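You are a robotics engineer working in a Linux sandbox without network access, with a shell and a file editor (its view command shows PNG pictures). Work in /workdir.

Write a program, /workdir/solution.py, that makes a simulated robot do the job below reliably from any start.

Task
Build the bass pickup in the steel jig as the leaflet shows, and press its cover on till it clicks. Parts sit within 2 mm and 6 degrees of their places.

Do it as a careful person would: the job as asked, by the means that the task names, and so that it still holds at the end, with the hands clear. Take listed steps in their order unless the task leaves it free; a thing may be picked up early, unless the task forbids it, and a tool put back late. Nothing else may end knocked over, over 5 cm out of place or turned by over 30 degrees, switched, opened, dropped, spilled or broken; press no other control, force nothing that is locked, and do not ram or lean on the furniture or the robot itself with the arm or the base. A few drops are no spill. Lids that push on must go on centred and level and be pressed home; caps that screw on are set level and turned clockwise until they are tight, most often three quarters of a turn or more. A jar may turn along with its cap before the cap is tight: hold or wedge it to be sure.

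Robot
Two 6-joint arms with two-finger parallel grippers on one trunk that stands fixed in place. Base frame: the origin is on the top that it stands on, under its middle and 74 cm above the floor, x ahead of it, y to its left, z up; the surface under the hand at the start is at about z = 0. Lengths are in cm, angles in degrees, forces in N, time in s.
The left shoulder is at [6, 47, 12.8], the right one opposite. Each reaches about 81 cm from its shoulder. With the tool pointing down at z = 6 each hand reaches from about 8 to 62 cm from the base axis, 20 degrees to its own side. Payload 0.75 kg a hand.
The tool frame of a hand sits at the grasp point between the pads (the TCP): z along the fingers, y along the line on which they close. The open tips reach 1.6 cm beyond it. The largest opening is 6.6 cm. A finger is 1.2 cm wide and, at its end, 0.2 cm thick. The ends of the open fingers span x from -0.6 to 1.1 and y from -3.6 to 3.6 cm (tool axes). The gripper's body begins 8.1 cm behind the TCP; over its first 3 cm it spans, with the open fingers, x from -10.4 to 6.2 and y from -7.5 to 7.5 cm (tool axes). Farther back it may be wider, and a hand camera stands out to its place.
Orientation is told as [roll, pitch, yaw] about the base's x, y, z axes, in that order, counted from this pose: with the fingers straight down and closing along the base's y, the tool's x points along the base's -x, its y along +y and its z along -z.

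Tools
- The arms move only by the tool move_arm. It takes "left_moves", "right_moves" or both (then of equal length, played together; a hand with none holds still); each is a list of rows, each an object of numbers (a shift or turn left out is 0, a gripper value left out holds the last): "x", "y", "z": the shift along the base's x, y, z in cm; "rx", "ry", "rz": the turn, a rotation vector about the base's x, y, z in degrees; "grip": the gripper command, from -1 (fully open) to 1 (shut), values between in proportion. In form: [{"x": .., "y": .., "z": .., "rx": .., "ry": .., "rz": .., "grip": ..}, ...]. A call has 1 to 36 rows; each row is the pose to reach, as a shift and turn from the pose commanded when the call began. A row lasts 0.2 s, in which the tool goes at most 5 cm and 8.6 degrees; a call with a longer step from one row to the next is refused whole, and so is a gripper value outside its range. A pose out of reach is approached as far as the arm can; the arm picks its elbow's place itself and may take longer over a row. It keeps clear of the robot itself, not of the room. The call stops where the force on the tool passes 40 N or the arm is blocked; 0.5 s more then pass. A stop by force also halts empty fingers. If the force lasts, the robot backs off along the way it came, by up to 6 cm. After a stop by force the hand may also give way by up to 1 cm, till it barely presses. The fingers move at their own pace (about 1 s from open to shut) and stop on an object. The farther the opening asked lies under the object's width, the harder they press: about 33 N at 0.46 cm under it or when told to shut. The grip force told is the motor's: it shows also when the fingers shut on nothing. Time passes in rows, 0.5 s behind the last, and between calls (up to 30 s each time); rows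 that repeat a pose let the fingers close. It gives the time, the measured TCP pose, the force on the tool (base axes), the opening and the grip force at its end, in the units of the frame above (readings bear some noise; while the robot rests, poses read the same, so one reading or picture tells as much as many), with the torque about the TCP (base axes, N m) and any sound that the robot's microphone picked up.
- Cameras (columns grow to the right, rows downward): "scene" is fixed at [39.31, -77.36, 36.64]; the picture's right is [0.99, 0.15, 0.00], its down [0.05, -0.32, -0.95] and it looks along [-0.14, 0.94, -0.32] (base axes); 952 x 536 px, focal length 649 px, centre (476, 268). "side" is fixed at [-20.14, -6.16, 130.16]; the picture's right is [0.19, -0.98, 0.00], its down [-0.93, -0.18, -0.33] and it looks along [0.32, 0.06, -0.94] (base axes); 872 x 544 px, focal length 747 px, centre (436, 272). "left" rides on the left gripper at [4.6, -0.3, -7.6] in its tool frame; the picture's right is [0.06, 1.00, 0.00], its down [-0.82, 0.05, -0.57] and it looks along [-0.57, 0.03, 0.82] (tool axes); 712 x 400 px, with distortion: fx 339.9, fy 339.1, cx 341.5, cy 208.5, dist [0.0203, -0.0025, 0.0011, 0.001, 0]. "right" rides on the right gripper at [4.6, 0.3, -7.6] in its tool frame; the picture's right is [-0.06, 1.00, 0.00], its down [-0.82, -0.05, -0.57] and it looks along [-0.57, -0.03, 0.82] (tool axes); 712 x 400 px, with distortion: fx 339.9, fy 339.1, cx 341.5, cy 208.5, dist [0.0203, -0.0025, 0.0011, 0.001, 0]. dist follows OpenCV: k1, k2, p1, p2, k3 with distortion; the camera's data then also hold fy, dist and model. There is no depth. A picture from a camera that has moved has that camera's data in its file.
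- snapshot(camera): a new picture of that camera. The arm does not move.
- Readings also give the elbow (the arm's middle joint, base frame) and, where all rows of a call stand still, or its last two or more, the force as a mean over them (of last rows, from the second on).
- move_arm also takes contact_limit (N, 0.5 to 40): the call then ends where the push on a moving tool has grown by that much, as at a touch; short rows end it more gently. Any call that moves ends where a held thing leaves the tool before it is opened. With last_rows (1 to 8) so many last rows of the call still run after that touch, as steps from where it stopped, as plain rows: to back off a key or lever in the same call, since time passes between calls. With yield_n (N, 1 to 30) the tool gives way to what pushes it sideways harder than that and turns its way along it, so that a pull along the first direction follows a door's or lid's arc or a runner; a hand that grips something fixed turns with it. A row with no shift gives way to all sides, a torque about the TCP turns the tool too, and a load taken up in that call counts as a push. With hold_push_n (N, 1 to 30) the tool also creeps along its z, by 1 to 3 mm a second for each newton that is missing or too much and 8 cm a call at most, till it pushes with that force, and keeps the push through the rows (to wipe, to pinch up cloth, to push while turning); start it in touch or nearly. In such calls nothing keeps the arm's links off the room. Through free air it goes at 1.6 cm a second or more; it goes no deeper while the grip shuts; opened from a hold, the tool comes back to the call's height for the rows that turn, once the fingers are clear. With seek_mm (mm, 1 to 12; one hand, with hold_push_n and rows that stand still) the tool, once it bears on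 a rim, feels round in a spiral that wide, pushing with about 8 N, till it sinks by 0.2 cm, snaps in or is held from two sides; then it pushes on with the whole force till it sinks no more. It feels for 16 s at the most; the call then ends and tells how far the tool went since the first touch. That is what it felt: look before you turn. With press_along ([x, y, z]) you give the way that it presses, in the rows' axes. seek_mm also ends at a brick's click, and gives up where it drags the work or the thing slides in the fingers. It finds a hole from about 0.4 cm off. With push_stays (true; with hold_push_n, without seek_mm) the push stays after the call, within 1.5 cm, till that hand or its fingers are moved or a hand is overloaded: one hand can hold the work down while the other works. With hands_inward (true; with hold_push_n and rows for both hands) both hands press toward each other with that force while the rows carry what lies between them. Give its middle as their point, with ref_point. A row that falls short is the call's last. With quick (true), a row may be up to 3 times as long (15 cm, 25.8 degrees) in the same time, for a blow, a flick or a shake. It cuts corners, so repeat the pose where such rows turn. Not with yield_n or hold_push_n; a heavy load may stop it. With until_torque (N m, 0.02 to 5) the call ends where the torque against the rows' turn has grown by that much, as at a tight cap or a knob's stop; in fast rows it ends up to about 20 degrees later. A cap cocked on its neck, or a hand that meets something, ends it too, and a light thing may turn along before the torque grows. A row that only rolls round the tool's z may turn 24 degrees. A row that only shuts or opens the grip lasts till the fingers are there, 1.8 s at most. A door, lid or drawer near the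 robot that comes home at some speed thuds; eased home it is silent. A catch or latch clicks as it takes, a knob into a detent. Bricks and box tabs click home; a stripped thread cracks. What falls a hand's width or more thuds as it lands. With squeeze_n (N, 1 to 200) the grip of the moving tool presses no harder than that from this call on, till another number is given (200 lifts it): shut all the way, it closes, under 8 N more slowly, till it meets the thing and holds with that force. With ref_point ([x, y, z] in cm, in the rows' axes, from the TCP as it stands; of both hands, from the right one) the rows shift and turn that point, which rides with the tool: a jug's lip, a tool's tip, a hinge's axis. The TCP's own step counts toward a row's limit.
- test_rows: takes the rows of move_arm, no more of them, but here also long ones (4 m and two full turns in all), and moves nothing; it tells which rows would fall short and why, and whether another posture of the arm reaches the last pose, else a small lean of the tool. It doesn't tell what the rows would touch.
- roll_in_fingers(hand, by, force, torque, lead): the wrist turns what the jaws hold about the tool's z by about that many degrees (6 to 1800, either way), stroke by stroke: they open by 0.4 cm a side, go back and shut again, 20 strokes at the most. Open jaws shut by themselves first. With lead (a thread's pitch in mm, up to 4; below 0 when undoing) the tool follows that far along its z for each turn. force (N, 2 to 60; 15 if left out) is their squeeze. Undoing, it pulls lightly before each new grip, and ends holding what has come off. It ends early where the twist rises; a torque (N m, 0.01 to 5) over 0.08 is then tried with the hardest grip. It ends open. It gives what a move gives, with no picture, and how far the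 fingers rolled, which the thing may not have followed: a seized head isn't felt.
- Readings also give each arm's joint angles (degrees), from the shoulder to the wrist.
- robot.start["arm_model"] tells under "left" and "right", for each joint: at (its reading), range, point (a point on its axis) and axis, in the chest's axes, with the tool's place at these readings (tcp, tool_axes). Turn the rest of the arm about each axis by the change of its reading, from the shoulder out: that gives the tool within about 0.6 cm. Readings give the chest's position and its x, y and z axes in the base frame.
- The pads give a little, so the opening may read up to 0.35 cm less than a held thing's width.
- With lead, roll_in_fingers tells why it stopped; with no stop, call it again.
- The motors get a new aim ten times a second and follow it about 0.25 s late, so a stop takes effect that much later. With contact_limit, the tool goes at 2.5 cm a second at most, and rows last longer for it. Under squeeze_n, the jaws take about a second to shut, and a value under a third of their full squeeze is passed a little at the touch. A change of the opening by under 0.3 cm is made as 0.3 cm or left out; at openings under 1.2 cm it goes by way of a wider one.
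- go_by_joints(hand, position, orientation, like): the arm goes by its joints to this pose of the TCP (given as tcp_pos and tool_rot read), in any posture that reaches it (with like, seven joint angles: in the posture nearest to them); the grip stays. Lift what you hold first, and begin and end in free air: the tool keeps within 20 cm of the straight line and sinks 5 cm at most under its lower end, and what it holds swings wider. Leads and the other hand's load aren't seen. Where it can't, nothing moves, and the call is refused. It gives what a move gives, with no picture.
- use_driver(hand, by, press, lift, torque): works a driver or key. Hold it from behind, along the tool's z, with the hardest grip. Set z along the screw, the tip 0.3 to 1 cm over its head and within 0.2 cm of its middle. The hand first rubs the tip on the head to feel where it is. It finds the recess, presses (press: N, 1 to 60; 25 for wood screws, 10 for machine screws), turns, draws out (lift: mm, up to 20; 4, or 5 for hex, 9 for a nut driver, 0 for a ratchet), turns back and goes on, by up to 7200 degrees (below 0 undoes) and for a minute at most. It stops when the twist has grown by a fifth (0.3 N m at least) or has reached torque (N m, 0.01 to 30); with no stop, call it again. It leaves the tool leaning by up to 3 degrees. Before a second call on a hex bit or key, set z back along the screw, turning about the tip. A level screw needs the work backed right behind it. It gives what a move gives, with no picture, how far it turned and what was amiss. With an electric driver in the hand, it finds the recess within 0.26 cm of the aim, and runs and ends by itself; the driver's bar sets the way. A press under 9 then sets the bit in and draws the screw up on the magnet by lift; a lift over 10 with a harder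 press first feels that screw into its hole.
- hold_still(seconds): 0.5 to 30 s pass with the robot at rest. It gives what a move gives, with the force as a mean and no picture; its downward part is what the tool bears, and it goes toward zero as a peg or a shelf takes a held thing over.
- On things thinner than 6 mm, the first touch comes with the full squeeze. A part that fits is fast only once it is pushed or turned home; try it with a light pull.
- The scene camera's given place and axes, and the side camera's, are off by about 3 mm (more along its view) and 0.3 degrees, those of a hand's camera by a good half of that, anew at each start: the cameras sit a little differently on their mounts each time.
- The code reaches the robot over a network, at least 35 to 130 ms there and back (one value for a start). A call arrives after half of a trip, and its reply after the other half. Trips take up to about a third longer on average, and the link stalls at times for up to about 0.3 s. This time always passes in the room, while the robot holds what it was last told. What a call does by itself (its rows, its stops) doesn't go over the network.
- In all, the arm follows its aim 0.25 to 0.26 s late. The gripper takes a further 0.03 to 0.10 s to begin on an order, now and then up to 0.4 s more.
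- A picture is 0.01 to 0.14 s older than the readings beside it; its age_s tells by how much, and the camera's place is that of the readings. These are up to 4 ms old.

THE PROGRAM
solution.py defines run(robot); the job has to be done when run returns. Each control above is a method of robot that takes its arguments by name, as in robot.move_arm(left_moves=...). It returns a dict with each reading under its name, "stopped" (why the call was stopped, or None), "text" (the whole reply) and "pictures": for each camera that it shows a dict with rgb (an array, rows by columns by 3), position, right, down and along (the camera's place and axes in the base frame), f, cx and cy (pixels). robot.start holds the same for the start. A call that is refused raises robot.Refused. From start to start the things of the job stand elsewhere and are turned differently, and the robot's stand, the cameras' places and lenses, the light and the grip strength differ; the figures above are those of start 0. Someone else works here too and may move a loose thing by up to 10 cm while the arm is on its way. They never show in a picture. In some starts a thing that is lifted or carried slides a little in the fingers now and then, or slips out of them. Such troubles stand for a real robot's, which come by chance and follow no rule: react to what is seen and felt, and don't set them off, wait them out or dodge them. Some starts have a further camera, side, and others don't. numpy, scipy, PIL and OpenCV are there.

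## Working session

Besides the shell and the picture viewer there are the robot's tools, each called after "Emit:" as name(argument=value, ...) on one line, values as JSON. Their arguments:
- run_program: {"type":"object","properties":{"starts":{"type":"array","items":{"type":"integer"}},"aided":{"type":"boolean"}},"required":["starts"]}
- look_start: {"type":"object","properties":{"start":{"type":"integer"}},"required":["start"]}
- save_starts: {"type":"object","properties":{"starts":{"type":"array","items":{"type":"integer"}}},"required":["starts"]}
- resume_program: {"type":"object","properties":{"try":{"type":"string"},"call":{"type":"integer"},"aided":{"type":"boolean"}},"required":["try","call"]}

Start 0 reads:
time: 0.0
left_tcp_pos: [33.62, 11.09, 21.64]
left_tool_rot: [0.6, 0.4, 0.0]
left_force: [-0.7, -0.3, 1.3]
left_ft_torque: [0.02, 0.04, 0.02]
left_gripper_width: 6.6
left_grip_force: 0.0
left_joint angles: [52.4, 19.6, 0.0, 65.6, 0.0, 95.6, 52.4]
left_elbow: [15.6, 34.61, 39.1]
right_tcp_pos: [37.83, -17.82, 21.71]
right_tool_rot: [-0.5, 0.3, 0.1]
right_force: [-0.4, 0.1, -0.5]
right_ft_torque: [-0.04, -0.01, 0.02]
right_gripper_width: 6.6
right_grip_force: 0.0
right_joint angles: [42.6, 14.8, 0.0, 72.5, -0.1, 93.3, 42.4]
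right_elbow: [15.9, -37.9, 40.3]
chest position: [-0.0, -0.0, 12.81]
chest axes: [[1.0, 0.0, 0.0], [0.0, 1.0, 0.0], [0.0, 0.0, 1.0]]
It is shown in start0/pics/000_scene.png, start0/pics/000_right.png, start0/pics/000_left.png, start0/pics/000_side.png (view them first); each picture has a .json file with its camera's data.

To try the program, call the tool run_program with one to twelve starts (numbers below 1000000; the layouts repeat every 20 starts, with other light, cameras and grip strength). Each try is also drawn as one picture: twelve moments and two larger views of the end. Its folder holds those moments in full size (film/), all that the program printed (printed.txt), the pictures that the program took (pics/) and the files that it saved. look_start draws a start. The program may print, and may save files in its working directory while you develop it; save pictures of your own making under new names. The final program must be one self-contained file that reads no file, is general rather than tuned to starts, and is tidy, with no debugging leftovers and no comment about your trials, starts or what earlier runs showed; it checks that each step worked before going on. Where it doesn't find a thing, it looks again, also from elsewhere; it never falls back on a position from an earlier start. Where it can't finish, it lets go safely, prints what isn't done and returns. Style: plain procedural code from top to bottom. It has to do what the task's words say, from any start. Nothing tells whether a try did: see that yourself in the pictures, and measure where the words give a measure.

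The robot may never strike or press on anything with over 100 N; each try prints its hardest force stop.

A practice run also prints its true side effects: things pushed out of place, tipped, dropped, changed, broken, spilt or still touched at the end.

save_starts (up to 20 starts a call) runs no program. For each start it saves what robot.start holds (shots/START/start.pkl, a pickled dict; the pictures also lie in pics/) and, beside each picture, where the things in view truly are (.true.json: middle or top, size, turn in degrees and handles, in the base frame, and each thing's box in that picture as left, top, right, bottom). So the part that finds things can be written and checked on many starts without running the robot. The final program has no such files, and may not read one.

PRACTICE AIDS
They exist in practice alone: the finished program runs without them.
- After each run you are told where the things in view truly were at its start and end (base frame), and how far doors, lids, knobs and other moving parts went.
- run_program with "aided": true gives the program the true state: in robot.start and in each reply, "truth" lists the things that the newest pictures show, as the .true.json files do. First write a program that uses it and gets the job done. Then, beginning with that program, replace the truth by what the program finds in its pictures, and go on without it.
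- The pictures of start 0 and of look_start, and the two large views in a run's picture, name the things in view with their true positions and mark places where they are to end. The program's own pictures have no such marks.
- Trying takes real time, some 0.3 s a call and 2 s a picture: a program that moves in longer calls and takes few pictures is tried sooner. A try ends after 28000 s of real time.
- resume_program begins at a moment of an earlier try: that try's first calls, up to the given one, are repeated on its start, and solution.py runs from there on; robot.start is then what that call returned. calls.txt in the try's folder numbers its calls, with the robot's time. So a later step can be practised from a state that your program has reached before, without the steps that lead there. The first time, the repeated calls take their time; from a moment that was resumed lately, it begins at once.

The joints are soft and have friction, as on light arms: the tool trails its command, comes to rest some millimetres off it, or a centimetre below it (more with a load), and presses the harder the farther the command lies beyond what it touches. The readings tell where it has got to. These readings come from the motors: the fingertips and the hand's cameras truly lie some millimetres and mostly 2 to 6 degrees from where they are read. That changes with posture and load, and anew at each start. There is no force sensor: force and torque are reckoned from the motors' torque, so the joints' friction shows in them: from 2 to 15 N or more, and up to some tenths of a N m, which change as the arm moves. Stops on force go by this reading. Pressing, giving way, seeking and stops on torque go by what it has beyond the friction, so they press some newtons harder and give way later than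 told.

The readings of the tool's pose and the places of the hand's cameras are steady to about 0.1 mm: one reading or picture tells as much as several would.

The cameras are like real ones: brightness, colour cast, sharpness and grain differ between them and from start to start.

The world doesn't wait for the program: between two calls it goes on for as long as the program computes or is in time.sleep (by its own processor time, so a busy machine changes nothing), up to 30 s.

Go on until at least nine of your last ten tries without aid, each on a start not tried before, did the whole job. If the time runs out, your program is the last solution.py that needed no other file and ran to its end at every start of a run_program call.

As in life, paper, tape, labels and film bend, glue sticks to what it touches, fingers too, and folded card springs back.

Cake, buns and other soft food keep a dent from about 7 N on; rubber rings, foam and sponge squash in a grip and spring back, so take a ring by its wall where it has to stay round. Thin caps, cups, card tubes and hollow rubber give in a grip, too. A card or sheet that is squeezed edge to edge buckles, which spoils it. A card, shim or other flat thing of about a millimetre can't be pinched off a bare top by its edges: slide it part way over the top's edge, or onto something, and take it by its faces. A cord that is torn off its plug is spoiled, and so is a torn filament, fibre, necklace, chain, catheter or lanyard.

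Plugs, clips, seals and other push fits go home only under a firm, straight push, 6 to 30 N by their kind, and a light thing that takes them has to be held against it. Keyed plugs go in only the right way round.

```bash
cd /workdir; ls -laR . | head -50; cat start0/pics/*.json; nproc; free -g; python3 -V
```

```text
.:
total 16
drwxr-xr-x  4 agent agent 4096 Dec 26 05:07 .
drwxr-xr-x 22 root  root  4096 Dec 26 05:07 ..
drwxr-xr-x  2 agent agent 4096 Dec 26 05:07 pics
drwxr-xr-x  3 agent agent 4096 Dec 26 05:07 start0

./pics:
total 8
drwxr-xr-x 2 agent agent 4096 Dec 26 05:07 .
drwxr-xr-x 4 agent agent 4096 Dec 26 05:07 ..

./start0:
total 12
drwxr-xr-x 3 agent agent 4096 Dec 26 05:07 .
drwxr-xr-x 4 agent agent 4096 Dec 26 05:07 ..
drwxr-xr-x 2 agent agent 4096 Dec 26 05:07 pics

./start0/pics:
total 2160
drwxr-xr-x 2 agent agent   4096 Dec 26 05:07 .
drwxr-xr-x 3 agent agent   4096 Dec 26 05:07 ..
-rw-r--r-- 1 agent agent    270 Jan  1  1970 000_left.json
-rw-r--r-- 1 agent agent 366883 Jan  1  1970 000_left.png
-rw-r--r-- 1 agent agent    275 Jan  1  1970 000_right.json
-rw-r--r-- 1 agent agent 352057 Jan  1  1970 000_right.png
-rw-r--r-- 1 agent agent    195 Jan  1  1970 000_scene.json
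-rw-r--r-- 1 agent agent 685206 Jan  1  1970 000_scene.png
-rw-r--r-- 1 agent agent    195 Jan  1  1970 000_side.json
-rw-r--r-- 1 agent agent 775963 Jan  1  1970 000_side.png
{"position": [29.05, 10.68, 29.28], "right": [-0.0595, 0.9982, 0.0104], "down": [0.8208, 0.043, 0.5696], "along": [0.5681, 0.0425, -0.8219], "f": 339.9, "cx": 341.5, "cy": 208.5, "fy": 339.1, "dist": [0.0203, -0.0025, 0.0011, 0.001, 0], "model": "radial", "age_s": 0.03}{"position": [33.21, -17.48, 29.36], "right": [0.0579, 0.9983, -0.0087], "down": [0.8201, -0.0426, 0.5707], "along": [0.5693, -0.0401, -0.8211], "f": 339.9, "cx": 341.5, "cy": 208.5, "fy": 339.1, "dist": [0.0203, -0.0025, 0.0011, 0.001, 0], "model": "radial", "age_s": 0.023}{"position": [39.31, -77.36, 36.64], "right": [0.9893, 0.1459, 0.0], "down": [0.0465, -0.3155, -0.9478], "along": [-0.1383, 0.9376, -0.3189], "f": 649.3, "cx": 476.0, "cy": 268.0, "age_s": 0.102}{"position": [-20.14, -6.16, 130.16], "right": [0.1942, -0.981, 0.0], "down": [-0.9261, -0.1834, -0.3298], "along": [0.3236, 0.0641, -0.944], "f": 747.3, "cx": 436.0, "cy": 272.0, "age_s": 0.121}2
               total        used        free      shared  buff/cache   available
Mem:               3           0           3           0           0           3
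Swap:              0           0           0
Python 3.13.15
```

View /workdir/start0/pics/000_scene.png

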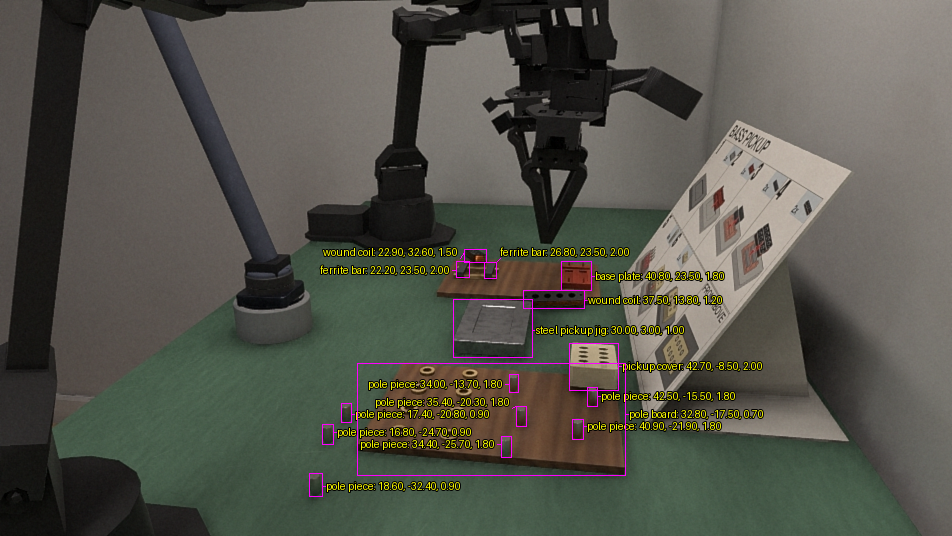

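View /workdir/start0/pics/000_right.png

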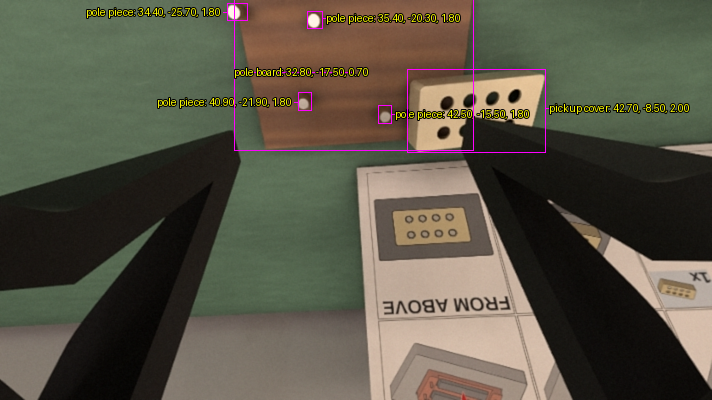

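View /workdir/start0/pics/000_left.png

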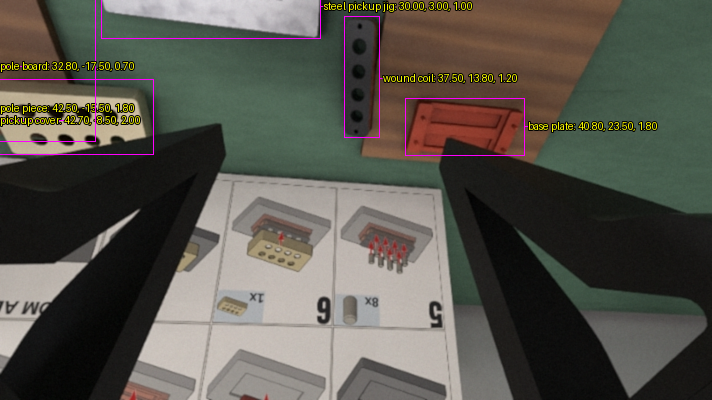

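View /workdir/start0/pics/000_side.png

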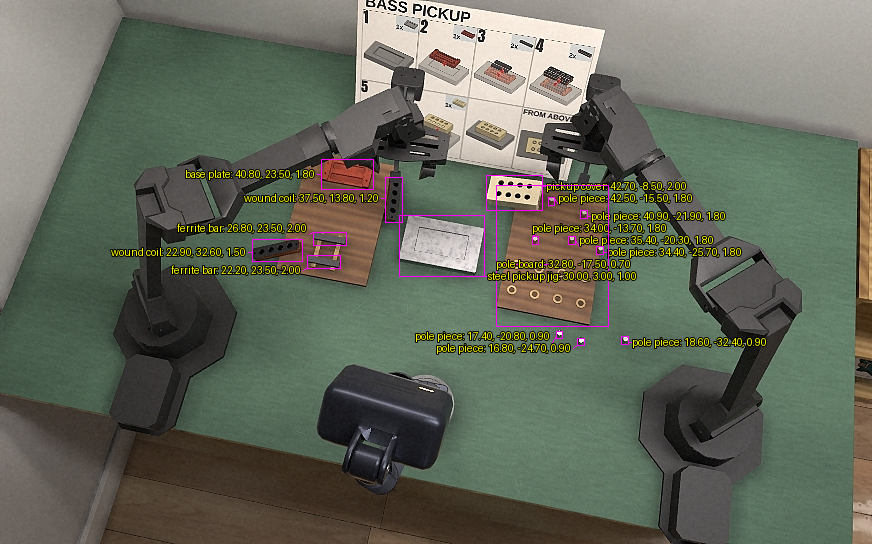

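Emit:
save_starts(starts=[0,1,2,3,4,5,6,7,8,9,10,11,12,13,14,15,16,17,18,19])

```text
shots/0: start.pkl, pics/000_scene.true.json, pics/000_right.true.json, pics/000_left.true.json, pics/000_side.true.json
shots/1: start.pkl, pics/000_scene.true.json, pics/000_right.true.json, pics/000_left.true.json, pics/000_side.true.json
shots/2: start.pkl, pics/000_scene.true.json, pics/000_right.true.json, pics/000_left.true.json, pics/000_side.true.json
shots/3: start.pkl, pics/000_scene.true.json, pics/000_right.true.json, pics/000_left.true.json, pics/000_side.true.json
shots/4: start.pkl, pics/000_scene.true.json, pics/000_right.true.json, pics/000_left.true.json, pics/000_side.true.json
shots/5: start.pkl, pics/000_scene.true.json, pics/000_right.true.json, pics/000_left.true.json, pics/000_side.true.json
shots/6: start.pkl, pics/000_scene.true.json, pics/000_right.true.json, pics/000_left.true.json, pics/000_side.true.json
shots/7: start.pkl, pics/000_scene.true.json, pics/000_right.true.json, pics/000_left.true.json, pics/000_side.true.json
shots/8: start.pkl, pics/000_scene.true.json, pics/000_right.true.json, pics/000_left.true.json, pics/000_side.true.json
shots/9: start.pkl, pics/000_scene.true.json, pics/000_right.true.json, pics/000_left.true.json, pics/000_side.true.json
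shots/10: start.pkl, pics/000_scene.true.json, pics/000_right.true.json, pics/000_left.true.json, pics/000_side.true.json
shots/11: start.pkl, pics/000_scene.true.json, pics/000_right.true.json, pics/000_left.true.json, pics/000_side.true.json
shots/12: start.pkl, pics/000_scene.true.json, pics/000_right.true.json, pics/000_left.true.json, pics/000_side.true.json
shots/13: start.pkl, pics/000_scene.true.json, pics/000_right.true.json, pics/000_left.true.json, pics/000_side.true.json
shots/14: start.pkl, pics/000_scene.true.json, pics/000_right.true.json, pics/000_left.true.json, pics/000_side.true.json
shots/15: start.pkl, pics/000_scene.true.json, pics/000_right.true.json, pics/000_left.true.json, pics/000_side.true.json
shots/16: start.pkl, pics/000_scene.true.json, pics/000_right.true.json, pics/000_left.true.json, pics/000_side.true.json
shots/17: start.pkl, pics/000_scene.true.json, pics/000_right.true.json, pics/000_left.true.json, pics/000_side.true.json
shots/18: start.pkl, pics/000_scene.true.json, pics/000_right.true.json, pics/000_left.true.json, pics/000_side.true.json
shots/19: start.pkl, pics/000_scene.true.json, pics/000_right.true.json, pics/000_left.true.json, pics/000_side.true.json
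```

```bash
cd /workdir; ls shots/0 shots/0/pics shots/1/pics; cat shots/0/pics/000_side.true.json; echo; python3 -c "
import pickle
s=pickle.load(open('shots/0/start.pkl','rb'))
for k,v in s.items():
    if k=='pictures':
        for c,p in v.items(): print(c,{a:(b if a!='rgb' else b.shape) for a,b in p.items()})
    else: print(k,repr(v))
"; pip list 2>/dev/null
```

```text
shots/0:
pics
start.pkl

shots/0/pics:
000_left.json
000_left.png
000_left.true.json
000_right.json
000_right.png
000_right.true.json
000_scene.json
000_scene.png
000_scene.true.json
000_side.json
000_side.png
000_side.true.json

shots/1/pics:
000_left.json
000_left.png
000_left.true.json
000_right.json
000_right.png
000_right.true.json
000_scene.json
000_scene.png
000_scene.true.json
000_side.json
000_side.png
000_side.true.json
{"time_s": 0.0, "things": [{"name": "base plate", "centre": [40.8, 23.5, 1.8], "size": [9.2, 4.6, 1.8], "yaw": -90.0, "tilt": 0, "foot_top_z": [0.9, 2.7], "box": [321, 159, 373, 189]}, {"name": "ferrite bar", "centre": [22.2, 23.5, 2.0], "size": [6.0, 1.2, 0.8], "yaw": -90.0, "tilt": 0, "foot_top_z": [1.6, 2.4], "box": [307, 255, 340, 268]}, {"name": "wound coil", "centre": [37.5, 13.8, 1.2], "size": [9.0, 2.2, 1.3], "yaw": 6.0, "tilt": 21, "foot_top_z": [0.0, 2.3], "box": [385, 177, 402, 222]}, {"name": "ferrite bar", "centre": [26.8, 23.5, 2.0], "size": [6.0, 1.2, 0.8], "yaw": -90.0, "tilt": 0, "foot_top_z": [1.6, 2.4], "box": [313, 232, 346, 245]}, {"name": "wound coil", "centre": [22.9, 32.6, 1.5], "size": [9.0, 2.2, 1.3], "yaw": -70.0, "tilt": 10, "foot_top_z": [0.0, 2.9], "box": [252, 239, 302, 261]}, {"name": "pole piece", "centre": [40.9, -21.9, 1.8], "size": [0.9, 0.9, 1.8], "yaw": 163.0, "tilt": 0, "foot_top_z": [0.9, 2.7], "box": [580, 210, 587, 218]}, {"name":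 "pole piece", "centre": [17.4, -20.8, 0.9], "size": [0.9, 0.9, 1.8], "yaw": 127.0, "tilt": 0, "foot_top_z": [0.0, 1.8], "box": [556, 331, 562, 338]}, {"name": "pole piece", "centre": [16.8, -24.7, 0.9], "size": [0.9, 0.9, 1.8], "yaw": 5.0, "tilt": 0, "foot_top_z": [0.0, 1.8], "box": [577, 338, 584, 345]}, {"name": "pole piece", "centre": [18.6, -32.4, 0.9], "size": [0.9, 0.9, 1.8], "yaw": 89.0, "tilt": 0, "foot_top_z": [0.0, 1.8], "box": [621, 336, 628, 344]}, {"name": "pole piece", "centre": [42.5, -15.5, 1.8], "size": [0.9, 0.9, 1.8], "yaw": -98.0, "tilt": 0, "foot_top_z": [0.9, 2.7], "box": [548, 197, 554, 205]}, {"name": "pole piece", "centre": [35.4, -20.3, 1.8], "size": [0.9, 0.9, 1.8], "yaw": 56.0, "tilt": 0, "foot_top_z": [0.9, 2.7], "box": [568, 236, 575, 244]}, {"name": "pole piece", "centre": [34.4, -25.7, 1.8], "size": [0.9, 0.9, 1.8], "yaw": -50.0, "tilt": 0, "foot_top_z": [0.9, 2.7], "box": [596, 246, 603, 254]}, {"name": "pole piece", "centre": [34.0, -13.7, 1.8], "size": [0.9, 0.9, 1.8], "yaw": -93.0, "tilt": 0, "foot_top_z": [0.9, 2.7], "box": [532, 236, 538, 244]}, {"name": "pickup cover", "centre": [42.7, -8.5, 2.0], "size": [9.7, 5.1, 2.3], "yaw": -91.0, "tilt": 10, "foot_top_z": [0.0, 4.0], "box": [486, 175, 542, 210]}, {"name": "pole board", "centre": [32.8, -17.5, 0.7], "size": [17.0, 25.0, 1.3], "yaw": -90.0, "tilt": 0, "foot_top_z": [0.0, 1.3], "box": [496, 185, 608, 326]}, {"name": "steel pickup jig", "centre": [30.0, 3.0, 1.0], "size": [14.4, 9.0, 2.0], "yaw": -90.0, "tilt": 0, "foot_top_z": [0.0, 2.0], "box": [399, 215, 484, 276]}]}
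stopped None
text 'time: 0.0\nleft_tcp_pos: [33.62, 11.09, 21.64]\nleft_tool_rot: [0.6, 0.4, 0.0]\nleft_force: [-0.7, -0.3, 1.3]\nleft_ft_torque: [0.02, 0.04, 0.02]\nleft_gripper_width: 6.6\nleft_grip_force: 0.0\nleft_joint angles: [52.4, 19.6, 0.0, 65.6, 0.0, 95.6, 52.4]\nleft_elbow: [15.6, 34.61, 39.1]\nright_tcp_pos: [37.83, -17.82, 21.71]\nright_tool_rot: [-0.5, 0.3, 0.1]\nright_force: [-0.4, 0.1, -0.5]\nright_ft_torque: [-0.04, -0.01, 0.02]\nright_gripper_width: 6.6\nright_grip_force: 0.0\nright_joint angles: [42.6, 14.8, 0.0, 72.5, -0.1, 93.3, 42.4]\nright_elbow: [15.9, -37.9, 40.3]\nchest position: [-0.0, -0.0, 12.81]\nchest axes: [[1.0, 0.0, 0.0], [0.0, 1.0, 0.0], [0.0, 0.0, 1.0]]'
time 0.0
left_tcp_pos [33.62, 11.09, 21.64]
left_tool_rot [0.6, 0.4, 0.0]
left_force [-0.7, -0.3, 1.3]
left_ft_torque [0.02, 0.04, 0.02]
left_gripper_width 6.6
left_grip_force 0.0
left_joint angles [52.4, 19.6, 0.0, 65.6, 0.0, 95.6, 52.4]
left_elbow [15.6, 34.61, 39.1]
right_tcp_pos [37.83, -17.82, 21.71]
right_tool_rot [-0.5, 0.3, 0.1]
right_force [-0.4, 0.1, -0.5]
right_ft_torque [-0.04, -0.01, 0.02]
right_gripper_width 6.6
right_grip_force 0.0
right_joint angles [42.6, 14.8, 0.0, 72.5, -0.1, 93.3, 42.4]
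right_elbow [15.9, -37.9, 40.3]
chest position [-0.0, -0.0, 12.81]
chest axes [[1.0, 0.0, 0.0], [0.0, 1.0, 0.0], [0.0, 0.0, 1.0]]
scene {'position': array([ 39.31, -77.36,  36.64]), 'right': array([0.9893, 0.1459, 0.    ]), 'down': array([ 0.0465, -0.3155, -0.9478]), 'along': array([-0.1383,  0.9376, -0.3189]), 'f': 649.3, 'cx': 476.0, 'cy': 268.0, 'age_s': 0.102, 'rgb': (536, 952, 3)}
right {'position': array([ 33.21, -17.48,  29.36]), 'right': array([ 0.0579,  0.9983, -0.0087]), 'down': array([ 0.8201, -0.0426,  0.5707]), 'along': array([ 0.5693, -0.0401, -0.8211]), 'f': 339.9, 'cx': 341.5, 'cy': 208.5, 'fy': 339.1, 'dist': array([ 0.0203, -0.0025,  0.0011,  0.001 ,  0.    ]), 'model': 'radial', 'age_s': 0.023, 'rgb': (400, 712, 3)}
left {'position': array([29.05, 10.68, 29.28]), 'right': array([-0.0595,  0.9982,  0.0104]), 'down': array([0.8208, 0.043 , 0.5696]), 'along': array([ 0.5681,  0.0425, -0.8219]), 'f': 339.9, 'cx': 341.5, 'cy': 208.5, 'fy': 339.1, 'dist': array([ 0.0203, -0.0025,  0.0011,  0.001 ,  0.    ]), 'model': 'radial', 'age_s': 0.03, 'rgb': (400, 712, 3)}
side {'position': array([-20.14,  -6.16, 130.16]), 'right': array([ 0.1942, -0.981 ,  0.    ]), 'down': array([-0.9261, -0.1834, -0.3298]), 'along': array([ 0.3236,  0.0641, -0.944 ]), 'f': 747.3, 'cx': 436.0, 'cy': 272.0, 'age_s': 0.121, 'rgb': (544, 872, 3)}
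arm_model {'left': {'at': [52.42, 19.59, 0.0, 65.56, 0.04, 95.59, 52.38], 'range': [[-175.0, 175.0], [-104.0, 70.0], [0.0, 0.0], [2.0, 178.0], [-175.0, 175.0], [-105.0, 126.0], [-175.0, 175.0]], 'point': [[6.0, 47.0, -4.8], [6.0, 47.0, 0.0], [6.0, 47.0, 0.0], [15.56, 34.58, 26.27], [27.71, 18.79, 27.96], [33.79, 10.89, 28.8], [33.7, 11.0, 18.33]], 'axis': [[0.0, 0.0, -1.0], [0.7925, 0.6099, 0.0], [0.0, 0.0, 0.0], [0.7925, 0.6099, 0.0], [-0.6077, 0.7897, -0.0844], [0.7925, 0.6098, -0.0007], [0.0085, -0.0099, 0.9999]], 'slides': [False, False, False, False, False, False, False], 'tcp': [33.63, 11.09, 8.83], 'tool_axes': [[-1.0, -0.0001, 0.0077], [0.0, 1.0, 0.0099], [-0.0077, 0.0099, -0.9999]]}, 'right': {'at': [42.57, 14.8, 0.0, 72.55, -0.12, 93.26, 42.41], 'range': [[-175.0, 175.0], [-104.0, 70.0], [0.0, 0.0], [2.0, 178.0], [-175.0, 175.0], [-105.0, 126.0], [-175.0, 175.0]], 'point': [[6.0, -47.0, -4.8], [6.0, -47.0, 0.0], [6.0, -47.0, 0.0], [15.88, -37.92, 27.49], [30.6, -24.4, 28.41], [37.95, -17.65, 28.88], [37.89, -17.74, 18.4]], 'axis': [[0.0, 0.0, 1.0], [-0.6765, 0.7364, 0.0], [0.0, 0.0, 0.0], [-0.6765, 0.7364, 0.0], [0.7356, 0.6758, 0.0463], [-0.6764, 0.7365, -0.0021], [-0.0064, -0.0087, -0.9999]], 'slides': [False, False, False, False, False, False, False], 'tcp': [37.83, -17.82, 8.9], 'tool_axes': [[-1.0, -0.0019, 0.0056], [-0.0019, 1.0, -0.0087], [-0.0056, -0.0087, -0.9999]]}}
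```

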